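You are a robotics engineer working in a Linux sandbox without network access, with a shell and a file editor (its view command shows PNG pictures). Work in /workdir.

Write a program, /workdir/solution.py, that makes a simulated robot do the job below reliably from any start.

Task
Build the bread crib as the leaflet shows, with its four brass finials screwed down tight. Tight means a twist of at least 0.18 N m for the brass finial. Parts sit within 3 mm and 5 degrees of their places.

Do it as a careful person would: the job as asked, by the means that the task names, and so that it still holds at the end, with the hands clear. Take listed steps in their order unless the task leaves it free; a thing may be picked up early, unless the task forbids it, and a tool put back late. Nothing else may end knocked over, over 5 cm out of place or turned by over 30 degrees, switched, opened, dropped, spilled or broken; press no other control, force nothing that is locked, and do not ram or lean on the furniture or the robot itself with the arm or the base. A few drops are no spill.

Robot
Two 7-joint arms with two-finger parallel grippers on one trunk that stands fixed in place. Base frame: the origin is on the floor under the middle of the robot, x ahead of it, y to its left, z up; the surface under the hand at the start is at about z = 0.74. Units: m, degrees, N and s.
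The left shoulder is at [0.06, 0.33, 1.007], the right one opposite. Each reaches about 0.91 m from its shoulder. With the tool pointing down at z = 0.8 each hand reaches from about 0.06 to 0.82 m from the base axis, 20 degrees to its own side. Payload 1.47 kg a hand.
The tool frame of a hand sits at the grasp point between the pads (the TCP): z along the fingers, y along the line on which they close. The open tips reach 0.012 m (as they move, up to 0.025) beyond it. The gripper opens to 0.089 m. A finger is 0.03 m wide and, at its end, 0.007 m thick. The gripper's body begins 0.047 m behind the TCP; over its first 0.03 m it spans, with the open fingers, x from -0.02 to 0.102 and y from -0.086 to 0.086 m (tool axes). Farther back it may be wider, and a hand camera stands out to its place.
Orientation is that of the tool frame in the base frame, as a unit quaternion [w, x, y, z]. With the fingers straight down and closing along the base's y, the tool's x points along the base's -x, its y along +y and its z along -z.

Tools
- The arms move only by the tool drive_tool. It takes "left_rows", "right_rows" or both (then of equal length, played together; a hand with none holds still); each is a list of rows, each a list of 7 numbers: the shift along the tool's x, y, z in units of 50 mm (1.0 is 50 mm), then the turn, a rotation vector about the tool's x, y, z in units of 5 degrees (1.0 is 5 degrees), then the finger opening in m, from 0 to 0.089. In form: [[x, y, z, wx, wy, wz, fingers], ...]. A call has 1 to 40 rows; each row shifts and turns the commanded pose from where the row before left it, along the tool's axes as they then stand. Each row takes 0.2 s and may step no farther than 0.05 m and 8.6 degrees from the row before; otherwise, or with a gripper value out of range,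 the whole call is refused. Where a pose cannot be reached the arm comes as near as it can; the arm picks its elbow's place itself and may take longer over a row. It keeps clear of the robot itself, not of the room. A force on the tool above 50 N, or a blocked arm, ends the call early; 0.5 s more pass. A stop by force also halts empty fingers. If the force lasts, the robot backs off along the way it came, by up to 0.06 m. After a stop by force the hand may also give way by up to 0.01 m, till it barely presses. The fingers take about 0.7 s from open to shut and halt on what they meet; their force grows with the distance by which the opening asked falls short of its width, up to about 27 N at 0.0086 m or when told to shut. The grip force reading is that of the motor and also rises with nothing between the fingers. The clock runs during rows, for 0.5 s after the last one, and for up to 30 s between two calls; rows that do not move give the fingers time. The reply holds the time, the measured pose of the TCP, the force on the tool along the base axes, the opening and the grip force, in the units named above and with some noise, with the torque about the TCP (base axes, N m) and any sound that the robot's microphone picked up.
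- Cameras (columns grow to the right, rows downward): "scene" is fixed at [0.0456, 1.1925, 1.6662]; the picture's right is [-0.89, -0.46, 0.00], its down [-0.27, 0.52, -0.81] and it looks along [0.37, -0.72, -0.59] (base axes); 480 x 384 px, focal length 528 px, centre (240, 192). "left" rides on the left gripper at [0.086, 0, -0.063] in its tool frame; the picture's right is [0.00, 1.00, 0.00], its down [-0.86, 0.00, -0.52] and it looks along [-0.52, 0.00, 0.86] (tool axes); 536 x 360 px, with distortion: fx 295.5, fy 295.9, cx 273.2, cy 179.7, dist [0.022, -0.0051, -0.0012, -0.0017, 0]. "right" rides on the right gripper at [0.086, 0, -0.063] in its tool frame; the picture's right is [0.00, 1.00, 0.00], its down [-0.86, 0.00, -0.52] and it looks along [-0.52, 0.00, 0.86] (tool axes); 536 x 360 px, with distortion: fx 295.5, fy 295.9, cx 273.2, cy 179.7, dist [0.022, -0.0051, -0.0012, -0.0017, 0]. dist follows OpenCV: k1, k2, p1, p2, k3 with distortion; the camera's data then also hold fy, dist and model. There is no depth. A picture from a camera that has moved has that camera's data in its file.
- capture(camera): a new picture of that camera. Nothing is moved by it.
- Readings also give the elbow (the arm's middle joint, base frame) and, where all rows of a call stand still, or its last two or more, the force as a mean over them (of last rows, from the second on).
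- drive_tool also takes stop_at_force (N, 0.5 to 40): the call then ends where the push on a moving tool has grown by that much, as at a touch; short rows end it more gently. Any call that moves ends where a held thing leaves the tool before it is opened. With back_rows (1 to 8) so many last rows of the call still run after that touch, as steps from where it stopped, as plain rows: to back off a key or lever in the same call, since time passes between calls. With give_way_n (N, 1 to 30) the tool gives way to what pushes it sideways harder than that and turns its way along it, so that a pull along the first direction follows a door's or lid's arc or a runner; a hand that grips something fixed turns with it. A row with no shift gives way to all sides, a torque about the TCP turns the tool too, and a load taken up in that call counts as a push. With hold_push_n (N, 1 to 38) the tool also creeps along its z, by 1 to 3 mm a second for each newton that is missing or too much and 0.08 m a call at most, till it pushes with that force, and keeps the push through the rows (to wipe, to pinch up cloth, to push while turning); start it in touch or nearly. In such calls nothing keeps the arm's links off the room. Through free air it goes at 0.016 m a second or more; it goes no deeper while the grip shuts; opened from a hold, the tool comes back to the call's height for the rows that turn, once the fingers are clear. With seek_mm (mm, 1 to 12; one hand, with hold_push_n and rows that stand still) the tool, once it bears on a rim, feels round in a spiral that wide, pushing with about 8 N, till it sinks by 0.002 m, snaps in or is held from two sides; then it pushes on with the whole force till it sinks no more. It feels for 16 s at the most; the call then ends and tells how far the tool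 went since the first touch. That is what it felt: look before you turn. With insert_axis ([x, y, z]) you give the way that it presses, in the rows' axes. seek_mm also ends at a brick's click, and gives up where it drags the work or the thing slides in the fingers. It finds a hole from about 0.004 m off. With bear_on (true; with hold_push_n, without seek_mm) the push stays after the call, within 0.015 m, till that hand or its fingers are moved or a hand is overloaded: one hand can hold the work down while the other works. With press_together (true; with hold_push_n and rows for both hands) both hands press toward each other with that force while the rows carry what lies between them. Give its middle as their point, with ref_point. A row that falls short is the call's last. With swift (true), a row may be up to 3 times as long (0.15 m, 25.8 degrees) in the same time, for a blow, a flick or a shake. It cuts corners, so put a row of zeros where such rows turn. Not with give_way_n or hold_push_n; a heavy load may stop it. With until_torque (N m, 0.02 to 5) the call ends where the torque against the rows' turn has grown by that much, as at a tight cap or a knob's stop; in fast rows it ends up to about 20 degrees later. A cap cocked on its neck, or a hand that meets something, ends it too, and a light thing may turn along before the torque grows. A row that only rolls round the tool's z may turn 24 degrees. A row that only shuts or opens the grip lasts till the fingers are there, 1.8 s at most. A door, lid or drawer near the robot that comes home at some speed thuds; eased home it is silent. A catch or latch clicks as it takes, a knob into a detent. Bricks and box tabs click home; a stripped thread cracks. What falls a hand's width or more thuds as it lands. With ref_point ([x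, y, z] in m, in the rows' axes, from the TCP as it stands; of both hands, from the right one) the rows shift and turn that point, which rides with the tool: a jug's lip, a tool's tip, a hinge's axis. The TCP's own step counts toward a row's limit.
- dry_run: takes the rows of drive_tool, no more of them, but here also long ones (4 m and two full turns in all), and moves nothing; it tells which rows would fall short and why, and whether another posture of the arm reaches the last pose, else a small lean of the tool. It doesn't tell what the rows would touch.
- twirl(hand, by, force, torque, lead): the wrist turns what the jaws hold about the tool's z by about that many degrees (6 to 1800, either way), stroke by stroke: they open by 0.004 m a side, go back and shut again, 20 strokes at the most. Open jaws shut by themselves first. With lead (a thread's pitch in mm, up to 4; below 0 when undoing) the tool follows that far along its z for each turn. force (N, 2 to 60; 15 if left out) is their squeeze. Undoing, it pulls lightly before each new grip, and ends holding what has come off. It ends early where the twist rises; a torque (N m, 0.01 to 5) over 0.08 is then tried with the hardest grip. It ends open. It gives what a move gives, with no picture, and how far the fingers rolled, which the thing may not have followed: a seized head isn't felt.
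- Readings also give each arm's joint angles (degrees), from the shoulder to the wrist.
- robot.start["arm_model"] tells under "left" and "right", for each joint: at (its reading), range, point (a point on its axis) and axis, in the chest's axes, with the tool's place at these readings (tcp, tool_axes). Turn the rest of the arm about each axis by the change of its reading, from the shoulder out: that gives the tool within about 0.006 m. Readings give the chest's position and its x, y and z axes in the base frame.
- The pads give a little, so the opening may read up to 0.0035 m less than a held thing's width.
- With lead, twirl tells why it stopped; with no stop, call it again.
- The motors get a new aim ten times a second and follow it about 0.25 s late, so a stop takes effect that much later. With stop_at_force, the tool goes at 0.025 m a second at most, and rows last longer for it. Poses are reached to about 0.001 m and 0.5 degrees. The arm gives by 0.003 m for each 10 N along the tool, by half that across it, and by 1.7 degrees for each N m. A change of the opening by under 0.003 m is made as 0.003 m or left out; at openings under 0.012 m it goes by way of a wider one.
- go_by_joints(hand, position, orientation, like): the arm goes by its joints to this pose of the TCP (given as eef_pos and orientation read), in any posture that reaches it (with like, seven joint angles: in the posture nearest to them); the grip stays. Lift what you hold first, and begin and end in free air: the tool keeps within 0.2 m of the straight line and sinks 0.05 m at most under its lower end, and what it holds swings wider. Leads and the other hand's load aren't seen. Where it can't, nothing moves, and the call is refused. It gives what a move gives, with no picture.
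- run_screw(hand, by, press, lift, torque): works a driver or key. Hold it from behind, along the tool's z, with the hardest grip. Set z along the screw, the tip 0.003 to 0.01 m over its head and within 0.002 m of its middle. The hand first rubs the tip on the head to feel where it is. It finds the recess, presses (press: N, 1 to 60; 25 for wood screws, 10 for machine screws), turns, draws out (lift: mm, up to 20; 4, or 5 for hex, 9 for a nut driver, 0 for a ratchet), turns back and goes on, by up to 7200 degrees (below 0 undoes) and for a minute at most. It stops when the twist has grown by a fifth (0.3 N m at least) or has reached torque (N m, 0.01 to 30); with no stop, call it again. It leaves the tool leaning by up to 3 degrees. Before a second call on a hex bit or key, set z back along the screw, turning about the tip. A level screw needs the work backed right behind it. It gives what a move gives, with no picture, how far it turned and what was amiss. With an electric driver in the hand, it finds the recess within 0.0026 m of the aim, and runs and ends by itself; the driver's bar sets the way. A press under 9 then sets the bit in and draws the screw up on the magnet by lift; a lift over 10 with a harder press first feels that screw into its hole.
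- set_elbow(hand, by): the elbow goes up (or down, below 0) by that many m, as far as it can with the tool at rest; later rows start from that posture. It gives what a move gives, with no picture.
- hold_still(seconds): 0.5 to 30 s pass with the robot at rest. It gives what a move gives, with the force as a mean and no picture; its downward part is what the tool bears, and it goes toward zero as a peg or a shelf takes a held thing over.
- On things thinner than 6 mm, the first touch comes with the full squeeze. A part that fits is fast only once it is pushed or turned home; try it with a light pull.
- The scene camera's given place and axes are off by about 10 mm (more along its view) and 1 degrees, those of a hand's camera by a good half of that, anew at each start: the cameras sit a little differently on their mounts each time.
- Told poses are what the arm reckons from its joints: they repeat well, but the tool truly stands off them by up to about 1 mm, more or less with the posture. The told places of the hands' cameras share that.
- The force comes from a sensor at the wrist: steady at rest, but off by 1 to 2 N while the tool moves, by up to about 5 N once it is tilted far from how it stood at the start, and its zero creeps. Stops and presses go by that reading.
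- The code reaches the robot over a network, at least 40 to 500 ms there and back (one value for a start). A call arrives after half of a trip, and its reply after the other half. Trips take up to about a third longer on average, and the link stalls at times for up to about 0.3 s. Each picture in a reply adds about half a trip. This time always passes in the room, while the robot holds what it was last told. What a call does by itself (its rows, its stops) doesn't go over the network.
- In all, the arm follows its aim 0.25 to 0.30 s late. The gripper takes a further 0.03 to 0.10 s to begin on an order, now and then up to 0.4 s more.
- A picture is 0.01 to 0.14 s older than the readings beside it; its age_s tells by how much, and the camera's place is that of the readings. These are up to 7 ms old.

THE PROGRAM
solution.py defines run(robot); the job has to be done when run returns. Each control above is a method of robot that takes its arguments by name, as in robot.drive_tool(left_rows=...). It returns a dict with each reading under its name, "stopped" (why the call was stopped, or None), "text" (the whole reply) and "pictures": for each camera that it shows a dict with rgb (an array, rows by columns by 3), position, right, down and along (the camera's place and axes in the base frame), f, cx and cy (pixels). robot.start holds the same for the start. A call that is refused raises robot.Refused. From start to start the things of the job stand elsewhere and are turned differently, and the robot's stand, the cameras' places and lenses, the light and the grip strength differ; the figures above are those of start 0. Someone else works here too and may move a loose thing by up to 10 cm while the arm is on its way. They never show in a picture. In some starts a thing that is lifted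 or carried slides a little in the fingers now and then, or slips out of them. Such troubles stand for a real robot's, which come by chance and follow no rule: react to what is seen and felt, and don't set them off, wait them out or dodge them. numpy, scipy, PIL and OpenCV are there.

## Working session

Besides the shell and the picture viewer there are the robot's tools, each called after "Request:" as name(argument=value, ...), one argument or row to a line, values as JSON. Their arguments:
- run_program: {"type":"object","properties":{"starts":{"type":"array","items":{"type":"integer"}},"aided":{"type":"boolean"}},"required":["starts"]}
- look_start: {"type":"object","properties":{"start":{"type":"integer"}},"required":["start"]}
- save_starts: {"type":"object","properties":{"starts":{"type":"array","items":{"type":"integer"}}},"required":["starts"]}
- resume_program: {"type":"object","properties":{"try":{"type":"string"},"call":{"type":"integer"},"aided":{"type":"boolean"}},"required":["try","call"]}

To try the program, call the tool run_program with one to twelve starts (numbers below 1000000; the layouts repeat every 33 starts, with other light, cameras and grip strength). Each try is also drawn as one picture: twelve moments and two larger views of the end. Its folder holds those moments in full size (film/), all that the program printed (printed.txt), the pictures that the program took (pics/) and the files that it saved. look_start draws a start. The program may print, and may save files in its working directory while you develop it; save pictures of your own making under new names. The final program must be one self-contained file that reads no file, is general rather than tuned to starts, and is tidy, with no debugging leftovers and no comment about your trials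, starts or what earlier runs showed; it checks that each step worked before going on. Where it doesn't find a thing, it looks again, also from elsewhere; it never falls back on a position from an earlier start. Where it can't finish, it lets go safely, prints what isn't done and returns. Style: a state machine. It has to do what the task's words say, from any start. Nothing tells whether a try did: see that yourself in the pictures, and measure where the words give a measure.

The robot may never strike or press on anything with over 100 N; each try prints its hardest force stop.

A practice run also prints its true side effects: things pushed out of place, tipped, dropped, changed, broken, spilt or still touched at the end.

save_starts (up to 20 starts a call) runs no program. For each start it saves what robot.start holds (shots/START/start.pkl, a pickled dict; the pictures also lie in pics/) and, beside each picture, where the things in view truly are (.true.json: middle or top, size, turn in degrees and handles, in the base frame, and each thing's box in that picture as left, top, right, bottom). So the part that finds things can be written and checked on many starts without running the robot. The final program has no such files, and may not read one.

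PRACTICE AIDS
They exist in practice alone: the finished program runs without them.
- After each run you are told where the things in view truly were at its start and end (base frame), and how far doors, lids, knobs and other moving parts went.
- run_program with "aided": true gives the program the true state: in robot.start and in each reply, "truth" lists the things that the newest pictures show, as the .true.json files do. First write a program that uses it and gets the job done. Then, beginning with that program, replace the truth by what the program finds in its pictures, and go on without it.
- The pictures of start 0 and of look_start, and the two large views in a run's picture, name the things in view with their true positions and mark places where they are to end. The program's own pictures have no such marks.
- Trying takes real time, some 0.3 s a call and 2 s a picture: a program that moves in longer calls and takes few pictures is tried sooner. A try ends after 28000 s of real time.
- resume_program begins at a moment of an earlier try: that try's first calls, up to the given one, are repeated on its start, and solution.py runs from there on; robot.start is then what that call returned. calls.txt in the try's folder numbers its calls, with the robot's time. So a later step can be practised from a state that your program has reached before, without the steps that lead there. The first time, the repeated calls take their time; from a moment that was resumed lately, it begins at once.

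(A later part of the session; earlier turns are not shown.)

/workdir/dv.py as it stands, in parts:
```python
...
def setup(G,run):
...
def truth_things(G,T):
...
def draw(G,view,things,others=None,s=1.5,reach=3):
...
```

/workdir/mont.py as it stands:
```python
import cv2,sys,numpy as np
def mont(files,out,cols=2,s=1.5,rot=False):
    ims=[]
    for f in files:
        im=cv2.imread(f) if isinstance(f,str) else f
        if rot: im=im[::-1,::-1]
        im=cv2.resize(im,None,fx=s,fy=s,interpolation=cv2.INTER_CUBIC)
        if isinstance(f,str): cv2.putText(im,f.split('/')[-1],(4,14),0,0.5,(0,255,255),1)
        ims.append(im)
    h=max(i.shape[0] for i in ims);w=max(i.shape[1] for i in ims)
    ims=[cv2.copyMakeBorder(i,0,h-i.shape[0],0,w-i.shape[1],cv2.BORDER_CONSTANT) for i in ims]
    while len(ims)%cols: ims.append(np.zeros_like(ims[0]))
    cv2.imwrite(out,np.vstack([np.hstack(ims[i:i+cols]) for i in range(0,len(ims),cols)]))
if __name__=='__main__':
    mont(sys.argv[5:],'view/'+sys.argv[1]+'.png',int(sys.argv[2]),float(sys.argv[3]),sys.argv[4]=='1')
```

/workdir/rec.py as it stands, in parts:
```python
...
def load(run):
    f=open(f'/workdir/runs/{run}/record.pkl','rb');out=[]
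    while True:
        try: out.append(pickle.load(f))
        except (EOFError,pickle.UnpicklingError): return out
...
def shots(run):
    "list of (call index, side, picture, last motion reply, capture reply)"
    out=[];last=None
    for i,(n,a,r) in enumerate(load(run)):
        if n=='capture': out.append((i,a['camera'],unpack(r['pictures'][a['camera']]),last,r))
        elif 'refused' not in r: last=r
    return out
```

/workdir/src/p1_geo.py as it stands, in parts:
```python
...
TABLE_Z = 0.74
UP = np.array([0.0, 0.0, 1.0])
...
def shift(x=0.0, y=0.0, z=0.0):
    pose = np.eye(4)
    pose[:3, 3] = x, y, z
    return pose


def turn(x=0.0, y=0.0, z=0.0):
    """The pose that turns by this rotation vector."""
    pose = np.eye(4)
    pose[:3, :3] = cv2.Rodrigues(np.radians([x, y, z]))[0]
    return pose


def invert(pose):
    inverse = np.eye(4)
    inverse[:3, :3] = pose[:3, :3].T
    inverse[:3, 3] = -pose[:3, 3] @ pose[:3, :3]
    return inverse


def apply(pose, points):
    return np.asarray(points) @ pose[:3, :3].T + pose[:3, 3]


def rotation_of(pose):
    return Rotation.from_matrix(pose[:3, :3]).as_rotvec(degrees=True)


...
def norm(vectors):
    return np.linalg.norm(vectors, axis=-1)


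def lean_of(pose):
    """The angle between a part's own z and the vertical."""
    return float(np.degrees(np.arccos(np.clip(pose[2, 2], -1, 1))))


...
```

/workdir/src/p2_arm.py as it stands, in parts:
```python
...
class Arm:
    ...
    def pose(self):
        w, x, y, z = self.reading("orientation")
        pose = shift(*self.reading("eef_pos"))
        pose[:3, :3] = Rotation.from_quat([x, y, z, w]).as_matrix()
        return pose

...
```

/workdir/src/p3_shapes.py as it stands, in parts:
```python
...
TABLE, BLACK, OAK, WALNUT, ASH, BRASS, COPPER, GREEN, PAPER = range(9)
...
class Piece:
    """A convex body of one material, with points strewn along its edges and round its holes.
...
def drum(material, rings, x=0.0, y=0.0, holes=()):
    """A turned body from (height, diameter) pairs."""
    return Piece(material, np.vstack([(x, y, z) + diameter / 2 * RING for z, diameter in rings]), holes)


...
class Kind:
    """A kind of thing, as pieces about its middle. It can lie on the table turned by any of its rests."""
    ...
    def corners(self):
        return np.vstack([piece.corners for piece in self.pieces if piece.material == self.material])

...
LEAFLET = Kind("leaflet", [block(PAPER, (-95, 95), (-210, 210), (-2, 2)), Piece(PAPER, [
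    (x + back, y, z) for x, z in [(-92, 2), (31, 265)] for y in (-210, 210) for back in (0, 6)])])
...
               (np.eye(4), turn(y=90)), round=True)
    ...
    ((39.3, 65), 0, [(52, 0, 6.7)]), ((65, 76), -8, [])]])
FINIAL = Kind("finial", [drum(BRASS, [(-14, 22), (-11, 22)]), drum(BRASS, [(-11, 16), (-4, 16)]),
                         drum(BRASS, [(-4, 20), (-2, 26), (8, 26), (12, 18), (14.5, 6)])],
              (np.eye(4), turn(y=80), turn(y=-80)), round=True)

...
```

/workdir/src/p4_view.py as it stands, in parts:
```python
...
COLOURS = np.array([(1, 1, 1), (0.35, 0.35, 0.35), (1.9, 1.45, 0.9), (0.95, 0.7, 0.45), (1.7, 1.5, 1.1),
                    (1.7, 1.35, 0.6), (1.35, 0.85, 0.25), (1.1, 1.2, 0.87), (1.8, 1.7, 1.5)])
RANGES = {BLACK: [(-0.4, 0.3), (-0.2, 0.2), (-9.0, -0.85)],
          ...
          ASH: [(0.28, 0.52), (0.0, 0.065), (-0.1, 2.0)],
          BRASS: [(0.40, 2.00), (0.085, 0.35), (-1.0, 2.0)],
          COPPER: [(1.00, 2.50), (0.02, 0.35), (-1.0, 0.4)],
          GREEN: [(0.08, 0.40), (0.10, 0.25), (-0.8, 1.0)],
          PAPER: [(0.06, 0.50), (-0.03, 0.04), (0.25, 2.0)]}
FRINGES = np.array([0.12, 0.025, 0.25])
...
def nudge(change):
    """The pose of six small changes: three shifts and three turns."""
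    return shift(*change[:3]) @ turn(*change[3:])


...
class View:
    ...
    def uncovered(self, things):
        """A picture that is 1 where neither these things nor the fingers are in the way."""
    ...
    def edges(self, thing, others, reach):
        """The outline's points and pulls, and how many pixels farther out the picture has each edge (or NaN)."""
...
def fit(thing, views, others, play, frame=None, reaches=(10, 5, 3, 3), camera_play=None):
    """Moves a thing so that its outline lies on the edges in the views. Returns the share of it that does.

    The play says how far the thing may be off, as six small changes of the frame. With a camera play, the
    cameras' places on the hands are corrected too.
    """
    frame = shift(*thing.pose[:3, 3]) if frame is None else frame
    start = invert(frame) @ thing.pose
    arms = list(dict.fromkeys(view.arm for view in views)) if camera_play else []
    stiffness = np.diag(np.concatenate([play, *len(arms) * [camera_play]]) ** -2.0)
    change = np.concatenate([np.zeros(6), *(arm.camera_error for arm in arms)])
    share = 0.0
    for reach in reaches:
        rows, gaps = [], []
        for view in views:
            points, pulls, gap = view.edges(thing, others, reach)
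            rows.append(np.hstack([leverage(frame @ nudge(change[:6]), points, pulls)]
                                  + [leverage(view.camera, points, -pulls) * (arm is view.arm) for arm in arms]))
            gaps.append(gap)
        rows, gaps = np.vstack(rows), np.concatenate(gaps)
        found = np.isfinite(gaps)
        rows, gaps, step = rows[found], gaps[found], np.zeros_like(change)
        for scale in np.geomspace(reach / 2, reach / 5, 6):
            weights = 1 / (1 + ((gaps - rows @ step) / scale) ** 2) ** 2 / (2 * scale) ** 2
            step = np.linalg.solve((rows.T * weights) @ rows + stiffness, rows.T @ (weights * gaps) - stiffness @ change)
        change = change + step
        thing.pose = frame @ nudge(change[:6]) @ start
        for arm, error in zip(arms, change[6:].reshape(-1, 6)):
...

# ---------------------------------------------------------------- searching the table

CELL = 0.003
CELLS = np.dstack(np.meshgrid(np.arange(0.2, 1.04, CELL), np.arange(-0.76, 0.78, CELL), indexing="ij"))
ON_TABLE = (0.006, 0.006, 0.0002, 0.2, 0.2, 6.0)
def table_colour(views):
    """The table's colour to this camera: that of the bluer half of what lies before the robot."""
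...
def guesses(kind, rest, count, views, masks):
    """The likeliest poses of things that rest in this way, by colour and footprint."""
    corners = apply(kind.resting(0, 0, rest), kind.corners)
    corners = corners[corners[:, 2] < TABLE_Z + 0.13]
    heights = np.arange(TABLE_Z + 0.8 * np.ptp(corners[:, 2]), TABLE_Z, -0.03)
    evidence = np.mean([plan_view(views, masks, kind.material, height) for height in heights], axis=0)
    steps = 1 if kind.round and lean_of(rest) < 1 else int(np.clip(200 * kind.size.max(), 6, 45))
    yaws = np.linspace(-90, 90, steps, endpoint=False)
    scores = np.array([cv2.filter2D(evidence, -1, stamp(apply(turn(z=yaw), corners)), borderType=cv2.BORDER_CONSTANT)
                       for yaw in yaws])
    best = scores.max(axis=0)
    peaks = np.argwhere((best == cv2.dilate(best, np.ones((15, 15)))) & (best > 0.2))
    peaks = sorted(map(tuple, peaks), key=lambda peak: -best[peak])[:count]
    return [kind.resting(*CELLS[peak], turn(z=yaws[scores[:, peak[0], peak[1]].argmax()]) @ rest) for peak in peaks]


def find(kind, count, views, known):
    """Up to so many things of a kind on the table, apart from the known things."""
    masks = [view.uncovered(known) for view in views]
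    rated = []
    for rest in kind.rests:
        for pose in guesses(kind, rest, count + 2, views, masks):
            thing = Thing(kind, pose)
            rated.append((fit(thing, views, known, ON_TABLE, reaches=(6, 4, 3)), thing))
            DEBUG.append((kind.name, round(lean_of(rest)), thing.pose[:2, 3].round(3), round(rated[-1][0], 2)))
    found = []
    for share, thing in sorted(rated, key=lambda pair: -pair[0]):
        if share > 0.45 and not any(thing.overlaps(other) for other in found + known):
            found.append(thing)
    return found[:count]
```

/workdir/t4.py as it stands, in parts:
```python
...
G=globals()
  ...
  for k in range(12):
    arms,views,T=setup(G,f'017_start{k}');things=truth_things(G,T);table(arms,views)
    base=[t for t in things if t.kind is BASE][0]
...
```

```bash
cd /workdir && python3 - <<'E'
import pickle,cv2
from mont import mont
S=pickle.load(open('/workdir/runs/009_start0/shots.pkl','rb'))
g=lambda i,y,x:S[i]['pic']['rgb'][y:y+200,x:x+200,::-1]
mont([g(1,100,170),g(2,110,170),g(4,160,170),g(7,160,170),g(8,160,170),g(11,160,170)],'view/a.png',3,2.6)
for i in(1,2,4): print(S[i]['pic']['position'],S[i]['pic']['along'],S[i]['r']['right_eef_pos'])
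E
```

```text
[ 0.3856 -0.3036  0.8154] [ 0.9572 -0.1657 -0.2375] [0.4897, -0.3206, 0.831]
[ 0.4936 -0.0016  0.8826] [-0.0009 -0.5214 -0.8533] [0.494, -0.0874, 0.8195]
[ 0.4931 -0.0021  1.0632] [-6.000e-04 -5.210e-01 -8.535e-01] [0.4938, -0.0881, 1.0002]
```

View /workdir/view/a.png

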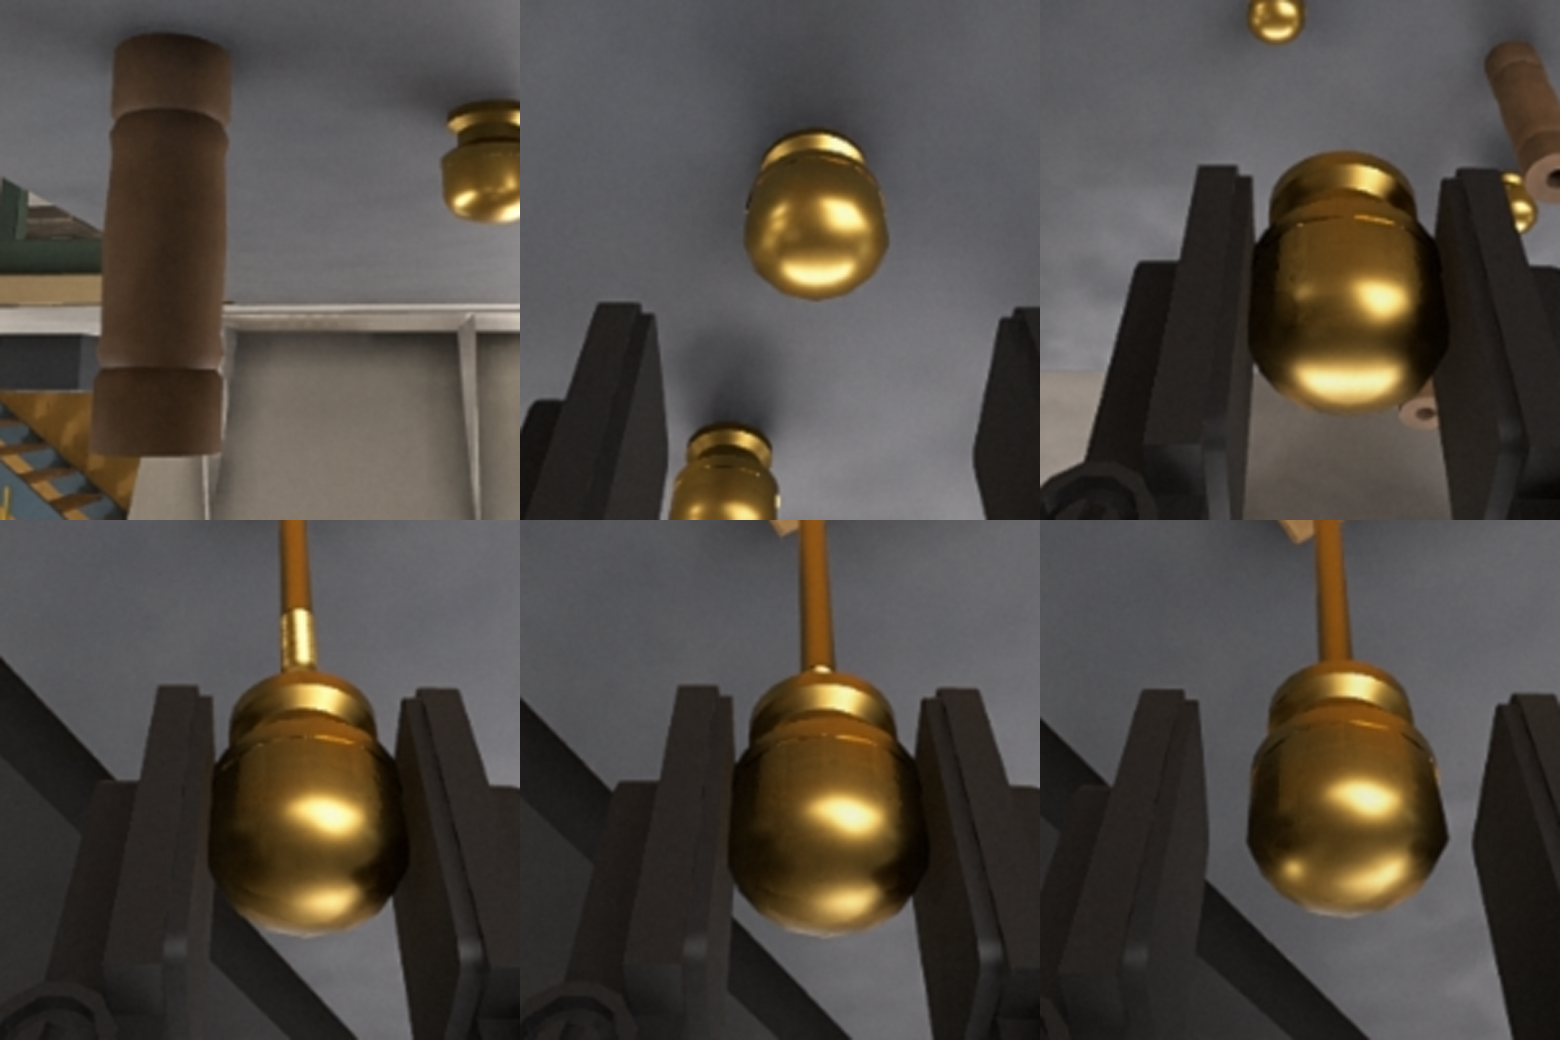

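```bash
cd /workdir && python3 - <<'E'
s=open('src/p3_shapes.py').read()
old=s[s.index('LEAFLET = Kind'):s.index('SPINDLE = Kind')]
s=s.replace(old,'''LEAFLET = Kind("leaflet", [Piece(PAPER, [(x + back, y, z) for x, z in [(-63, -133), (57, 133)]
                                         for y in (-210, 210) for back in (0, 8)])])
''')
old=s[s.index('FINIAL = Kind'):s.index("              (np.eye(4), turn(y=80)")]
s=s.replace(old,'''FINIAL = Kind("finial", [drum(BRASS, [(-14, 21.5), (-11.5, 21.5), (-8, 15)]),
                         drum(BRASS, [(-8, 15), (-3.5, 25.5), (7, 25.5), (11.5, 19), (14, 8)])],
''')
open('src/p3_shapes.py','w').write(s)
s=open('src/p4_view.py').read()
s=s.replace("(1.7, 1.35, 0.6)","(1.3, 1.05, 0.45)").replace("borderType=cv2.BORDER_CONSTANT","borderType=cv2.BORDER_REPLICATE")
s=s.replace("BRASS: [(0.40, 2.00), (0.085, 0.35), (-1.0, 2.0)]","BRASS: [(0.40, 3.00), (0.075, 0.70), (-1.6, 2.0)]")
s=s.replace("PAPER: [(0.06, 0.50), (-0.03, 0.04), (0.25, 2.0)]","PAPER: [(0.08, 0.50), (-0.03, 0.04), (0.2, 2.0)]")
s=s.replace("    corners = corners[corners[:, 2] < TABLE_Z + 0.13]\n    heights = np.arange(TABLE_Z + 0.8 * np.ptp(corners[:, 2]), TABLE_Z, -0.03)","    corners = corners[corners[:, 2] < TABLE_Z + 0.13]\n    heights = np.arange(TABLE_Z + 0.001 + 0.7 * np.ptp(corners[:, 2]), TABLE_Z, -0.03)")
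open('src/p4_view.py','w').write(s)
E
cat > t10.py <<'E'
from t4 import *
import pickle,collections
DEBUG=G["DEBUG"]=[];ims=[];cal=pickle.load(open('cal.pkl','rb'));D=collections.defaultdict(list)
for k in range(12):
    arms,views,T=setup(G,f'017_start{k}');known=[t for t in truth_things(G,T) if t.kind is not FINIAL]
    sv=[v for v in views if v.tool[2,3]>1.05]
    for s,a in arms.items(): a.camera_error,a.table_colour=cal[k][s]
    f=find(LEAFLET,1,sv,known[:1]);print(k,[(d[2],d[3]) for d in DEBUG],end=' ');DEBUG.clear()
    if f:
        s=fit(f[0],sv,known,[.01,.01,.005,.2,5,3],frame=f[0].pose@shift(-.06,0,-.133),reaches=(10,8,5,3));print(round(s,2),apply(f[0].pose,[-.063,0,-.133]),rotation_of(f[0].pose));known+=f
    F=find(FINIAL,4,sv,known);print('   ',[(d[1],d[3]) for d in DEBUG if d[3]>.45]);DEBUG.clear()
    for t in F:
        oth=known+[o for o in F if o is not t];fit(t,views,oth,ON_TABLE,reaches=(3,3))
        for v in views:
            if v.tool[2,3]>1.05: continue
            pts,pulls,g=v.edges(t,oth,3);L=apply(invert(t.pose),pts)*1000
            for p,pl,x in zip(L,pulls,g): D[round(p[2]*2)/2].append(x/norm(pl)*1000)
    if k in(0,3,6,10):
        ims.append(draw(G,views[3],known+F+views[3].fingers)[:,:])
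for k,a in sorted(D.items()):
    if len(a)>50: a=np.array(a);print(k,len(a),np.isnan(a).mean().round(2),np.nanpercentile(a,[25,50,75]))
mont(ims,'view/a.png',2,1)
E
python3 t10.py | cut -c1-200
```

```text
0 [(array([ 0.6 , -0.51]), 0.5), (array([ 0.55, -0.51]), 0.51), (array([ 0.73, -0.51]), 0.58)] 0.58 [ 0.73 -0.45  0.74] [ -0.3   -0.37 -90.04]
    [(0, 0.83), (0, 0.92), (0, 0.84), (0, 0.8), (80, 0.57), (80, 0.52), (80, 0.48), (80, 0.58), (80, 0.46)]
1 [(array([ 0.94, -0.  ]), 0.67), (array([ 0.63, -0.66]), 0.53), (array([ 1.03, -0.66]), 0.39)] 0.85 [ 0.88 -0.    0.75] [0.09 5.55 0.33]
    [(0, 0.91), (0, 0.95), (0, 0.88), (0, 0.91), (80, 0.56), (80, 0.51), (80, 0.59), (80, 0.59), (80, 0.55), (80, 0.57), (80, 0.55), (80, 0.64)]
2 [(array([0.89, 0.13]), 0.64), (array([ 0.2 , -0.71]), 0.0), (array([ 0.6 , -0.56]), 0.49)] 0.88 [0.82 0.13 0.75] [-0.16  4.97  1.16]
    [(0, 0.93), (0, 0.88), (0, 0.87), (0, 0.84), (80, 0.56), (80, 0.53), (80, 0.49), (80, 0.53), (80, 0.48), (80, 0.52), (80, 0.48)]
3 [(array([0.9 , 0.05]), 0.63), (array([ 0.66, -0.61]), 0.42), (array([ 0.63, -0.61]), 0.43)] 0.9 [0.83 0.05 0.75] [-0.32  5.19 -0.03]
    [(0, 0.9), (0, 0.78), (0, 0.79), (0, 0.84), (80, 0.56), (80, 0.46), (80, 0.5), (80, 0.71), (80, 0.59), (80, 0.48)]
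4 [(array([0.89, 0.07]), 0.71), (array([0.62, 0.54]), 0.18), (array([0.99, 0.78]), 0.33)] 0.95 [0.83 0.07 0.75] [-0.2   4.86 -2.28]
    [(0, 0.9), (0, 0.95), (0, 0.9), (0, 0.91), (80, 0.55), (80, 0.56), (80, 0.51), (80, 0.48), (80, 0.49), (80, 0.52), (80, 0.5), (80, 0.51)]
5 [(array([ 0.2 , -0.71]), 0.0), (array([0.9, 0.1]), 0.62), (array([ 0.61, -0.56]), 0.5)] 0.9 [0.83 0.1  0.75] [ 0.11  5.25 -0.01]
    [(0, 0.87), (0, 0.81), (0, 0.82), (0, 0.89), (80, 0.49), (80, 0.47), (80, 0.51), (80, 0.52), (80, 0.63), (80, 0.48), (80, 0.46), (80, 0.54)]
6 [(array([0.2 , 0.58]), 0.22), (array([ 0.89, -0.03]), 0.75), (array([ 0.58, -0.66]), 0.56)] 0.91 [ 0.82 -0.03  0.75] [0.17 4.74 2.11]
    [(0, 0.91), (0, 0.91), (0, 0.95), (0, 0.92), (80, 0.54), (80, 0.6), (80, 0.53), (80, 0.58), (80, 0.54), (80, 0.68), (80, 0.53)]
7 [(array([0.9, 0.1]), 0.74), (array([ 0.61, -0.56]), 0.5), (array([0.56, 0.64]), 0.28)] 0.93 [0.83 0.1  0.75] [-0.02  4.74 -0.  ]
    [(0, 0.81), (0, 0.82), (0, 0.85), (0, 0.92), (80, 0.52), (80, 0.51), (80, 0.58), (80, 0.55), (80, 0.52), (80, 0.54), (80, 0.68)]
8 [(array([0.89, 0.15]), 0.74), (array([ 0.54, -0.51]), 0.54), (array([ 0.58, -0.51]), 0.52)] 0.87 [0.83 0.15 0.75] [-0.24  4.5  -1.3 ]
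    [(0, 0.8), (0, 0.85), (0, 0.84), (0, 0.93), (80, 0.49), (80, 0.51), (80, 0.5), (80, 0.5), (80, 0.61), (80, 0.47)]
9 [(array([0.95, 0.03]), 0.72), (array([ 1.04, -0.66]), 0.48), (array([ 0.6 , -0.66]), 0.55)] 0.9 [0.88 0.03 0.75] [0.   4.58 0.08]
    [(0, 0.77), (0, 0.8), (0, 0.81), (0, 0.73), (80, 0.5), (80, 0.46), (80, 0.49), (80, 0.52), (80, 0.53)]
10 [(array([ 0.76, -0.51]), 0.58), (array([ 0.63, -0.51]), 0.54), (array([ 0.87, -0.51]), 0.56)] 0.62 [ 0.75 -0.45  0.74] [ -0.61  -0.51 -90.  ]
    [(0, 0.8), (0, 0.76), (0, 0.78), (0, 0.69), (80, 0.51), (80, 0.46), (80, 0.51)]
11 [(array([0.2 , 0.57]), 0.01), (array([ 0.2 , -0.71]), 0.0), (array([0.94, 0.1 ]), 0.79)] 0.91 [0.88 0.11 0.75] [ 0.05  3.32 -4.42]
    [(0, 0.84), (0, 0.85), (0, 0.95), (0, 0.9), (80, 0.48), (80, 0.49), (80, 0.5), (80, 0.52), (80, 0.52), (80, 0.56), (80, 0.57)]
-14.0 2188 0.02 [-0.67 -0.17  0.19]
-13.0 136 0.01 [-0.2   0.16  0.42]
-12.5 99 0.02 [-0.35  0.12  0.52]
-11.5 166 0.03 [-0.16  0.17  0.53]
-3.5 1214 0.03 [-0.9  -0.15  1.48]
-2.0 222 0.01 [-1.17 -0.62 -0.17]
-1.5 123 0.01 [-1.19 -0.59 -0.13]
1.5 89 0.03 [-1.11 -0.75 -0.3 ]
2.0 251 0.01 [-1.47 -0.85 -0.32]
5.0 254 0.01 [-1.37 -0.95 -0.48]
5.5 80 0.02 [-1.36 -0.98 -0.53]
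7.0 1104 0.01 [-0.81 -0.29  0.15]
8.0 274 0.01 [-0.11  0.19  0.75]
10.5 270 0.01 [0.04 0.46 0.97]
11.5 878 0.04 [-0.03  0.43  1.13]
```

View /workdir/view/a.png

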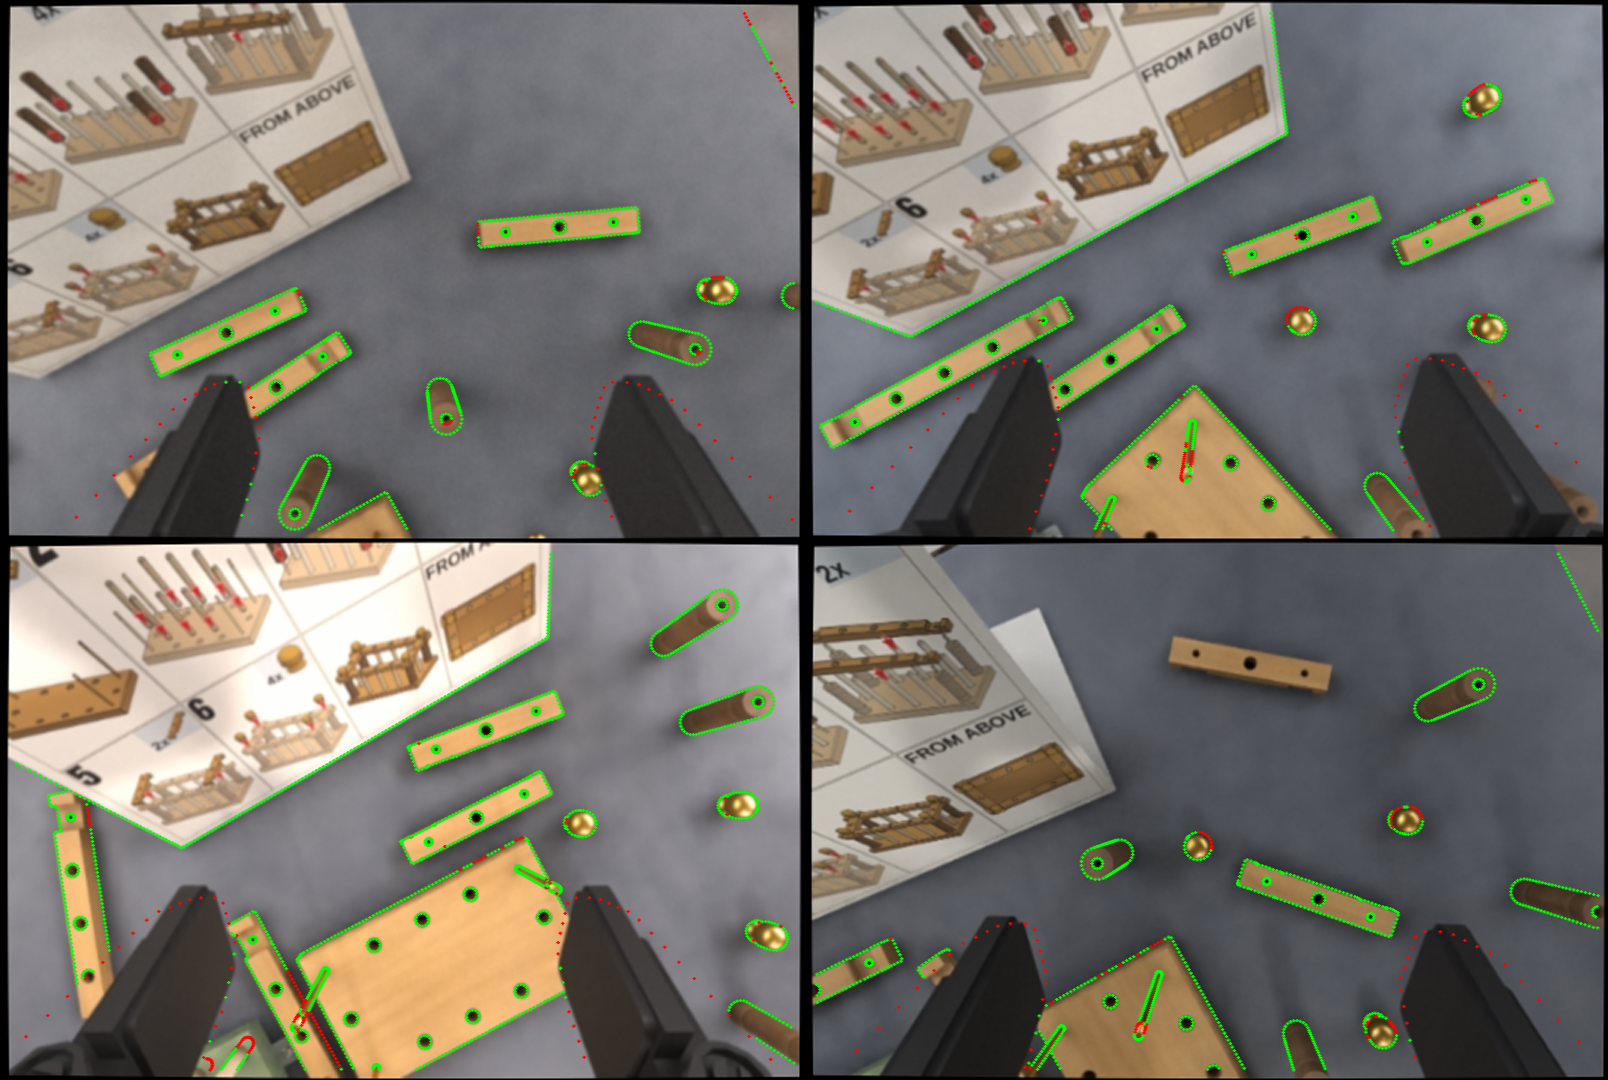

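```bash
cd /workdir && cat > src/p3_shapes.py <<'E'
# ---------------------------------------------------------------- shapes

TABLE, BLACK, OAK, WALNUT, ASH, BRASS, COPPER, GREEN, PAPER = range(9)
RING = np.array([(np.cos(angle), np.sin(angle), 0) for angle in np.radians(np.arange(7.5, 360, 15))])


class Piece:
    """A convex body of one material, with points strewn along its edges and round its holes.

    It is given in mm. A hole is (x, y, diameter) and shows as a dark disc in the top and the bottom face.
    """

    def __init__(self, material, corners, holes=()):
        self.material, self.corners = material, np.array(corners) / 1000
        low, high = self.corners.min(axis=0), self.corners.max(axis=0)
        self.box = np.array(list(itertools.product(*zip(low, high))))
        hull = ConvexHull(self.corners)
        self.planes, self.triangles = np.unique(hull.equations.round(6), axis=0), self.corners[hull.simplices]
        samples = []
        for face, others in enumerate(hull.neighbors):
            for k, other in enumerate(others):
                one, two = hull.equations[[face, other], :3]
                if face < other and one @ two < 0.9999:
                    start, end = np.delete(self.triangles[face], k, axis=0)
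                    count = int(np.ceil(norm(end - start) / 0.004))
                    samples += [(start + (end - start) * (n + 0.5) / count, end - start, one, two)
                                for n in range(count)]
        edge_count = len(samples)
        for (x, y, diameter), (z, face) in itertools.product(holes, [(high[2], UP), (low[2], -UP)]):
            samples += [((x / 1000, y / 1000, z) + diameter / 2000 * out, np.cross(UP, out), face, -out)
                        for out in RING[::2]]
        self.points, self.tangents, self.one, self.two = np.array(samples).transpose(1, 0, 2)
        self.rims = np.arange(len(samples)) >= edge_count

    @cached_property
    def skin(self):
        """Points all over the surface."""
        points = []
        for triangle in self.triangles:
            count = int(norm(triangle - np.roll(triangle, 1, axis=0)).max() / 0.005) + 1
            shares = [(i, j, count - i - j) for i in range(count + 1) for j in range(count + 1 - i)]
            points.append(np.array(shares) @ triangle / count)
        points = np.vstack(points)
        return points[np.unique(np.round(points / 0.004), axis=0, return_index=True)[1]]

    def contour(self, eye):
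        """The points on the outline as seen from the eye, the outward normals there, and which are on holes."""
        rays = (self.points - eye) / norm(self.points - eye)[:, None]
        one, two = np.sum(self.one * rays, axis=1), np.sum(self.two * rays, axis=1)
        on = np.where(self.rims, one < -0.4, one * two < 0)
        normals = np.cross(rays[on], self.tangents[on])
        outward = np.where(self.rims[:, None], self.two, self.one + self.two)[on]
        return self.points[on], normals * np.sign(np.sum(normals * outward, axis=1))[:, None], self.rims[on]

    def entry(self, eye, rays):
        """How far each ray runs till it enters the body."""
        closing = rays @ self.planes[:, :3].T
        runs = -(self.planes[:, :3] @ eye + self.planes[:, 3]) / np.where(closing == 0, 1e-12, closing)
        enter, leave = np.where(closing < 0, runs, 0).max(axis=1), np.where(closing >= 0, runs, np.inf).min(axis=1)
        return np.where(enter < leave, enter, np.inf)


def block(material, xs, ys, zs, holes=()):
    return Piece(material, list(itertools.product(xs, ys, zs)), holes)


def slab(material, length, width, height, holes=()):
    """A block about its middle, with bevelled top edges."""
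    return Piece(material, [(x * (length / 2 - inset), y * (width / 2 - inset), z) for x in (-1, 1) for y in (-1, 1)
                            for inset, z in [(0, -height / 2), (0, height / 2 - 3), (3, height / 2)]], holes)


def drum(material, rings, x=0.0, y=0.0, holes=()):
    """A turned body from (height, diameter) pairs."""
    return Piece(material, np.vstack([(x, y, z) + diameter / 2 * RING for z, diameter in rings]), holes)


@dataclass(eq=False)
class Kind:
    """A kind of thing, as pieces about its middle."""
    name: str
    pieces: list
    rests: tuple = (np.eye(4),)     # the turns in which it can stand or lie on the table
    yaw_range: float = 90.0         # how far it may be turned about the vertical, up to its symmetry
    round: bool = False             # a turned part, about its z
    two_ended: bool = False         # either end may be up
    grip: float = 0.0               # how far above its middle the pads hold it

    @property
    def material(self):
        return self.pieces[0].material

    @cached_property
    def corners(self):
        return np.vstack([piece.corners for piece in self.pieces if piece.material == self.material])

    @cached_property
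    def size(self):
        return np.ptp(self.corners, axis=0)

    def resting(self, x, y, turned):
        """The pose on the table at this place."""
        return shift(x, y, TABLE_Z - apply(turned, self.corners)[:, 2].min()) @ turned


SPINDLE_SPOTS = [(-52, -52), (0, -52), (52, -52), (104, 0), (52, 52), (0, 52), (-52, 52), (-104, 0)]
ROD_SPOTS = [(-104, -52), (104, -52), (104, 52), (-104, 52)]

BASE = Kind("base", [slab(OAK, 250, 146, 24, [(*spot, 12.4) for spot in SPINDLE_SPOTS])]
            + [drum(COPPER, [(12, 5.6), (111, 5.6)], *spot) for spot in ROD_SPOTS]
            + [drum(BRASS, [(111, 6), (122.5, 6)], *spot) for spot in ROD_SPOTS])
ROD = Kind("rod", [drum(COPPER, [(-55, 6), (55, 6)])], round=True, grip=0.012)
RACK = Kind("rack", [slab(GREEN, 172, 84, 30)])
LEAFLET = Kind("leaflet", [Piece(PAPER, [(x + back, y, z) for x, z in [(-76, -133), (70, 133)]
                                         for y in (-210, 210) for back in (0, 6)])], yaw_range=40)
SPINDLE = Kind("spindle", [drum(ASH, [(-59, 8.5), (-56, 12), (56, 12), (59, 8.5)])],
               (np.eye(4), turn(y=90)), round=True, two_ended=True, grip=0.043)
POST = Kind("post", [drum(WALNUT, [(-42, 25.5), (42, 25.5)], holes=[(0, 0, 8.5)])],
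            (np.eye(4), turn(y=90)), round=True, two_ended=True, grip=0.031)
FINIAL = Kind("finial", [drum(BRASS, [(-14, 21.5), (-11.5, 21.5), (-8, 15)]),
                         drum(BRASS, [(-8, 15), (-3.5, 25), (7, 25), (11.8, 19.5), (14.3, 8)])],
              (np.eye(4), turn(y=80), turn(y=-80)), round=True, grip=0.003)
LONG_RAIL = Kind("long rail", [block(OAK, xs, (-12, 12), (-8, top), holes) for xs, top, holes in [
    ((-128, -117), 8, []), ((-117, -91.3), 0, [(-104, 0, 6.7)]),
    ((-91.3, 91.3), 8, [(x, 0, 12.2) for x in (-52, 0, 52)]),
    ((91.3, 117), 0, [(104, 0, 6.7)]), ((117, 128), 8, [])]], grip=0.007)
SHORT_RAIL = Kind("short rail", [block(OAK, xs, (-12, 12), (bottom, 8), holes) for xs, bottom, holes in [
    ((-76, -65), -8, []), ((-65, -39.3), 0, [(-52, 0, 6.7)]), ((-39.3, 39.3), -8, [(0, 0, 12.2)]),
    ((39.3, 65), 0, [(52, 0, 6.7)]), ((65, 76), -8, [])]], grip=0.007)
FINGER = Kind("finger", [Piece(BLACK, [(side * x, y, z) for side in (-1, 1) for x, y, z in [
    (12, 0, 1), (12, 7, 1), (16.5, 0, -11), (16.5, 8, -11), (17, 0, -70), (17, 18, -70)]])])


@dataclass(eq=False)
class Seat:
    """A place for a part in its host's frame. The part first meets the host when it is the entry above it."""
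    kind: Kind
    pose: np.ndarray
    entry: float = 0.0
    filled: bool = False


def crib_seats():
    """The seats in the leaflet's order."""
    return ([Seat(SPINDLE, shift(x / 1000, y / 1000, 0.052), 0.019) for x, y in SPINDLE_SPOTS]
            + [Seat(POST, shift(x / 1000, y / 1000, 0.054), 0.111) for x, y in ROD_SPOTS]
            + [Seat(LONG_RAIL, shift(0, y, 0.104), 0.027) for y in (-0.052, 0.052)]
            + [Seat(SHORT_RAIL, shift(x, 0, 0.104) @ turn(z=90), 0.019) for x in (-0.104, 0.104)]
            + [Seat(FINIAL, shift(x / 1000, y / 1000, 0.126), 0.011) for x, y in ROD_SPOTS])


def rack_seats():
    return [Seat(SPINDLE, shift(x, y, 0.049), 0.025) for x in (-0.069, -0.023, 0.023, 0.069) for y in (-0.026, 0.026)]


@dataclass(eq=False)
class Thing:
    """A thing in its pose, with its seats."""
    kind: Kind
    pose: np.ndarray
    seats: list = field(default_factory=list)

    def bodies(self):
        members = [(self.kind, self.pose)] + [(seat.kind, self.pose @ seat.pose) for seat in self.seats if seat.filled]
        return [(piece, pose) for kind, pose in members for piece in kind.pieces]

    def skin(self):
        return np.vstack([apply(pose, piece.skin) for piece, pose in self.bodies()])

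    def overlaps(self, other):
        return any(np.all(np.abs(apply(invert(one.pose), two.pose[:3, 3])) < one.kind.size / 2)
                   for one, two in [(self, other), (other, self)])


def tip_reach(opening):
    """How far the fingertips stand beyond the TCP."""
    return np.sqrt(0.055 ** 2 - (opening / 2 - 0.009) ** 2) - 0.0299


def fingers(tool, opening):
    return [Thing(FINGER, tool @ turn(z=angle) @ shift(0, opening / 2, tip_reach(opening))) for angle in (0, 180)]
E
python3 - <<'E'
s=open('/workdir/src/p4_view.py').read()
old=s[s.index("        rows, gaps = np.vstack(rows), np.concatenate(gaps)"):s.index("\n\n# ---------------------------------------------------------------- searching")]
new='''        rows, gaps, step = np.vstack(rows), np.nan_to_num(np.concatenate(gaps), nan=1e3), np.zeros_like(change)
        for scale in np.geomspace(reach / 2, reach / 5, 6):
            weighted = rows.T / (1 + ((gaps - rows @ step) / scale) ** 2) ** 2 / (2 * scale) ** 2
            step = np.linalg.solve(weighted @ rows + stiffness, weighted @ gaps - stiffness @ change)
        change = change + step
        thing.pose = frame @ nudge(change[:6]) @ start
        for arm, error in zip(arms, change[6:].reshape(-1, 6)):
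            arm.camera_error = error
    ways = rows[:, :2] / norm(rows[:, :3])[:, None]
    met = ways[np.abs(gaps - rows @ step) < 1.3]
    return float(np.linalg.eigvals(np.linalg.solve(ways.T @ ways + 0.3 * np.eye(2), met.T @ met)).real.min())
'''
s=s.replace(old,new).replace("    share = 0.0\n","")
s=s.replace('''Returns the share of it that does.

''','''Returns the share of it that does,
    in the direction in which the least of it does.

''')
s=s.replace("yaws = np.linspace(-90, 90, steps, endpoint=False)","yaws = np.linspace(-kind.yaw_range, kind.yaw_range, steps, endpoint=False)")
s=s.replace("            DEBUG.append((kind.name, round(lean_of(rest)), thing.pose[:2, 3].round(3), round(rated[-1][0], 2)))\n","")
open('/workdir/src/p4_view.py','w').write(s)
E
cat > t9.py <<'E'
from t4 import *
import pickle
ims=[];cal={};LOG=[];_fit=fit;W={}
def logged(t,*a,**k):
    s=_fit(t,*a,**k);LOG.append((round(lean_of(t.pose)/10),round(s,2)));return s
G['fit']=logged
for k in range(12):
    arms,views,T=setup(G,f'017_start{k}');truth=truth_things(G,T)
    sv=[v for v in views if v.tool[2,3]>1.05]
    for a in arms.values(): a.table_colour=table_colour([v for v in sv if v.arm is a])
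    masks=[v.uncovered([]) for v in sv]
    base=Thing(BASE,guesses(BASE,np.eye(4),1,sv,masks)[0]);tb=[t for t in truth if t.kind is BASE][0]
    sh=fit(base,views,[],[.01,.01,.0002,.5,.5,3],reaches=(24,24,16,16,10,10,6,6,3,3,3),camera_play=[.005,.005,.01,.7,.7,.7])
    cal[k]={s:(a.camera_error,a.table_colour) for s,a in arms.items()}
    print(k,'base',round(sh,2),end=' ')
    known=[base]
    for kind,n in[(LEAFLET,1),(RACK,1),(LONG_RAIL,2),(SHORT_RAIL,2),(POST,4),(FINIAL,4)]:
        f=find(kind,n,sv,known);known+=f;LOG.sort(key=lambda l:-l[1])
        if kind is RACK:
            f[0].seats=rack_seats()
            for s in f[0].seats: s.filled=True
        print(kind.name[:4],len(f),LOG[n-1],LOG[n:n+1],end=' ');LOG.clear()
    print();W[k]=[(t.kind.name,t.pose) for t in known]
pickle.dump(cal,open('cal.pkl','wb'));pickle.dump(W,open('worlds.pkl','wb'))
E
python3 t9.py 2>&1 | cut -c1-220
```

```text
0 base 0.95 leaf 1 (0, 0.68) [(0, 0.02)] rack 1 (0, 0.49) [] long 2 (0, 0.82) [(0, 0.09)] shor 2 (0, 0.89) [(0, 0.04)] post 4 (0, 0.97) [(9, 0.12)] fini 4 (0, 0.76) [(8, 0.48)] 
1 base 0.92 leaf 0 (0, 0.25) [(0, 0.01)] rack 1 (0, 0.48) [] long 2 (0, 0.8) [(0, 0.14)] shor 2 (0, 0.88) [(0, 0.13)] post 4 (0, 0.93) [(9, 0.08)] fini 4 (0, 0.86) [(8, 0.54)] 
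2 base 0.92 leaf 1 (0, 0.55) [(0, 0.12)] rack 1 (0, 0.53) [] long 2 (0, 0.8) [(0, 0.25)] shor 2 (0, 0.87) [] post 4 (0, 0.96) [(9, 0.25)] fini 4 (0, 0.86) [(8, 0.51)] 
3 base 0.87 leaf 0 (0, 0.4) [(0, 0.02)] rack 1 (0, 0.5) [] long 2 (0, 0.86) [(0, 0.04)] shor 2 (0, 0.84) [(0, 0.09)] post 4 (0, 0.93) [(0, 0.19)] fini 4 (0, 0.76) [(8, 0.59)] 
4 base 0.94 leaf 1 (0, 0.47) [(0, 0.02)] Traceback (most recent call last):
  File "/workdir/t9.py", line 20, in <module>
    f[0].seats=rack_seats()
    ~^^^
IndexError: list index out of range
```

```bash
cd /workdir && python3 - <<'E'
s=open('/workdir/src/p4_view.py').read()
s=s.replace("def find(kind, count, views, known):","def find(kind, count, views, known, least=0.45):").replace("if share > 0.45 and","if share > least and")
open('/workdir/src/p4_view.py','w').write(s)
E
sed -i 's/f=find(kind,n,sv,known);/f=find(kind,n,sv,known,.2 if n==1 else .45);/' t9.py; python3 t9.py 2>&1 | cut -c1-220
```

```text
0 base 0.95 leaf 1 (0, 0.68) [(0, 0.02)] rack 1 (0, 0.49) [] long 2 (0, 0.82) [(0, 0.09)] shor 2 (0, 0.89) [(0, 0.04)] post 4 (0, 0.97) [(9, 0.12)] fini 4 (0, 0.76) [(8, 0.48)] 
1 base 0.92 leaf 1 (0, 0.25) [(0, 0.01)] rack 1 (0, 0.48) [] long 2 (0, 0.8) [(0, 0.14)] shor 2 (0, 0.88) [] post 4 (0, 0.93) [(9, 0.08)] fini 4 (0, 0.86) [(8, 0.54)] 
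2 base 0.92 leaf 1 (0, 0.55) [(0, 0.12)] rack 1 (0, 0.53) [] long 2 (0, 0.8) [(0, 0.25)] shor 2 (0, 0.87) [] post 4 (0, 0.96) [(9, 0.25)] fini 4 (0, 0.86) [(8, 0.51)] 
3 base 0.87 leaf 1 (0, 0.4) [(0, 0.02)] rack 1 (0, 0.5) [] long 2 (0, 0.86) [(0, 0.04)] shor 2 (0, 0.84) [(0, 0.0)] post 4 (0, 0.93) [(9, 0.14)] fini 4 (0, 0.76) [(8, 0.59)] 
4 base 0.94 leaf 1 (0, 0.47) [(0, 0.02)] rack 1 (0, 0.45) [] long 2 (0, 0.81) [(0, 0.38)] shor 2 (0, 0.89) [] post 4 (0, 0.94) [(9, 0.3)] fini 4 (0, 0.87) [(8, 0.56)] 
5 base 0.91 leaf 1 (0, 0.67) [(0, 0.14)] rack 1 (0, 0.53) [] long 2 (0, 0.81) [(0, 0.15)] shor 2 (0, 0.9) [] post 4 (0, 0.94) [(9, 0.09)] fini 4 (0, 0.75) [(8, 0.46)] 
6 base 0.9 leaf 1 (0, 0.47) [(0, 0.01)] rack 1 (0, 0.48) [] long 2 (0, 0.74) [(0, 0.07)] shor 2 (0, 0.84) [] post 4 (0, 0.99) [(9, 0.4)] fini 4 (0, 0.9) [(8, 0.6)] 
7 base 0.94 leaf 1 (0, 0.69) [(0, 0.12)] rack 1 (0, 0.5) [] long 2 (0, 0.78) [(0, 0.35)] shor 2 (0, 0.85) [(0, 0.07)] post 4 (0, 0.95) [(9, 0.27)] fini 4 (0, 0.81) [(8, 0.56)] 
8 base 0.95 leaf 1 (0, 0.69) [(0, 0.0)] rack 1 (0, 0.37) [] long 2 (0, 0.84) [(0, 0.06)] shor 2 (0, 0.9) [] post 4 (0, 0.95) [(9, 0.27)] fini 4 (0, 0.75) [(8, 0.58)] 
9 base 0.93 leaf 1 (0, 0.44) [(0, 0.01)] rack 1 (0, 0.51) [] long 2 (0, 0.88) [(0, 0.29)] shor 2 (0, 0.91) [] post 4 (0, 0.96) [(9, 0.07)] fini 4 (0, 0.73) [(8, 0.45)] 
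10 base 0.95 leaf 1 (0, 0.43) [(0, 0.09)] rack 1 (0, 0.4) [] long 2 (0, 0.94) [(0, 0.06)] shor 2 (0, 0.86) [] post 4 (0, 0.93) [(9, 0.27)] fini 4 (0, 0.72) [(8, 0.46)] 
11 base 0.92 leaf 1 (0, 0.72) [(0, 0.01)] rack 1 (0, 0.48) [] long 2 (0, 0.81) [(0, 0.47)] shor 2 (0, 0.91) [(0, 0.09)] post 4 (0, 0.98) [(9, 0.3)] fini 4 (0, 0.85) [(8, 0.51)] 
```

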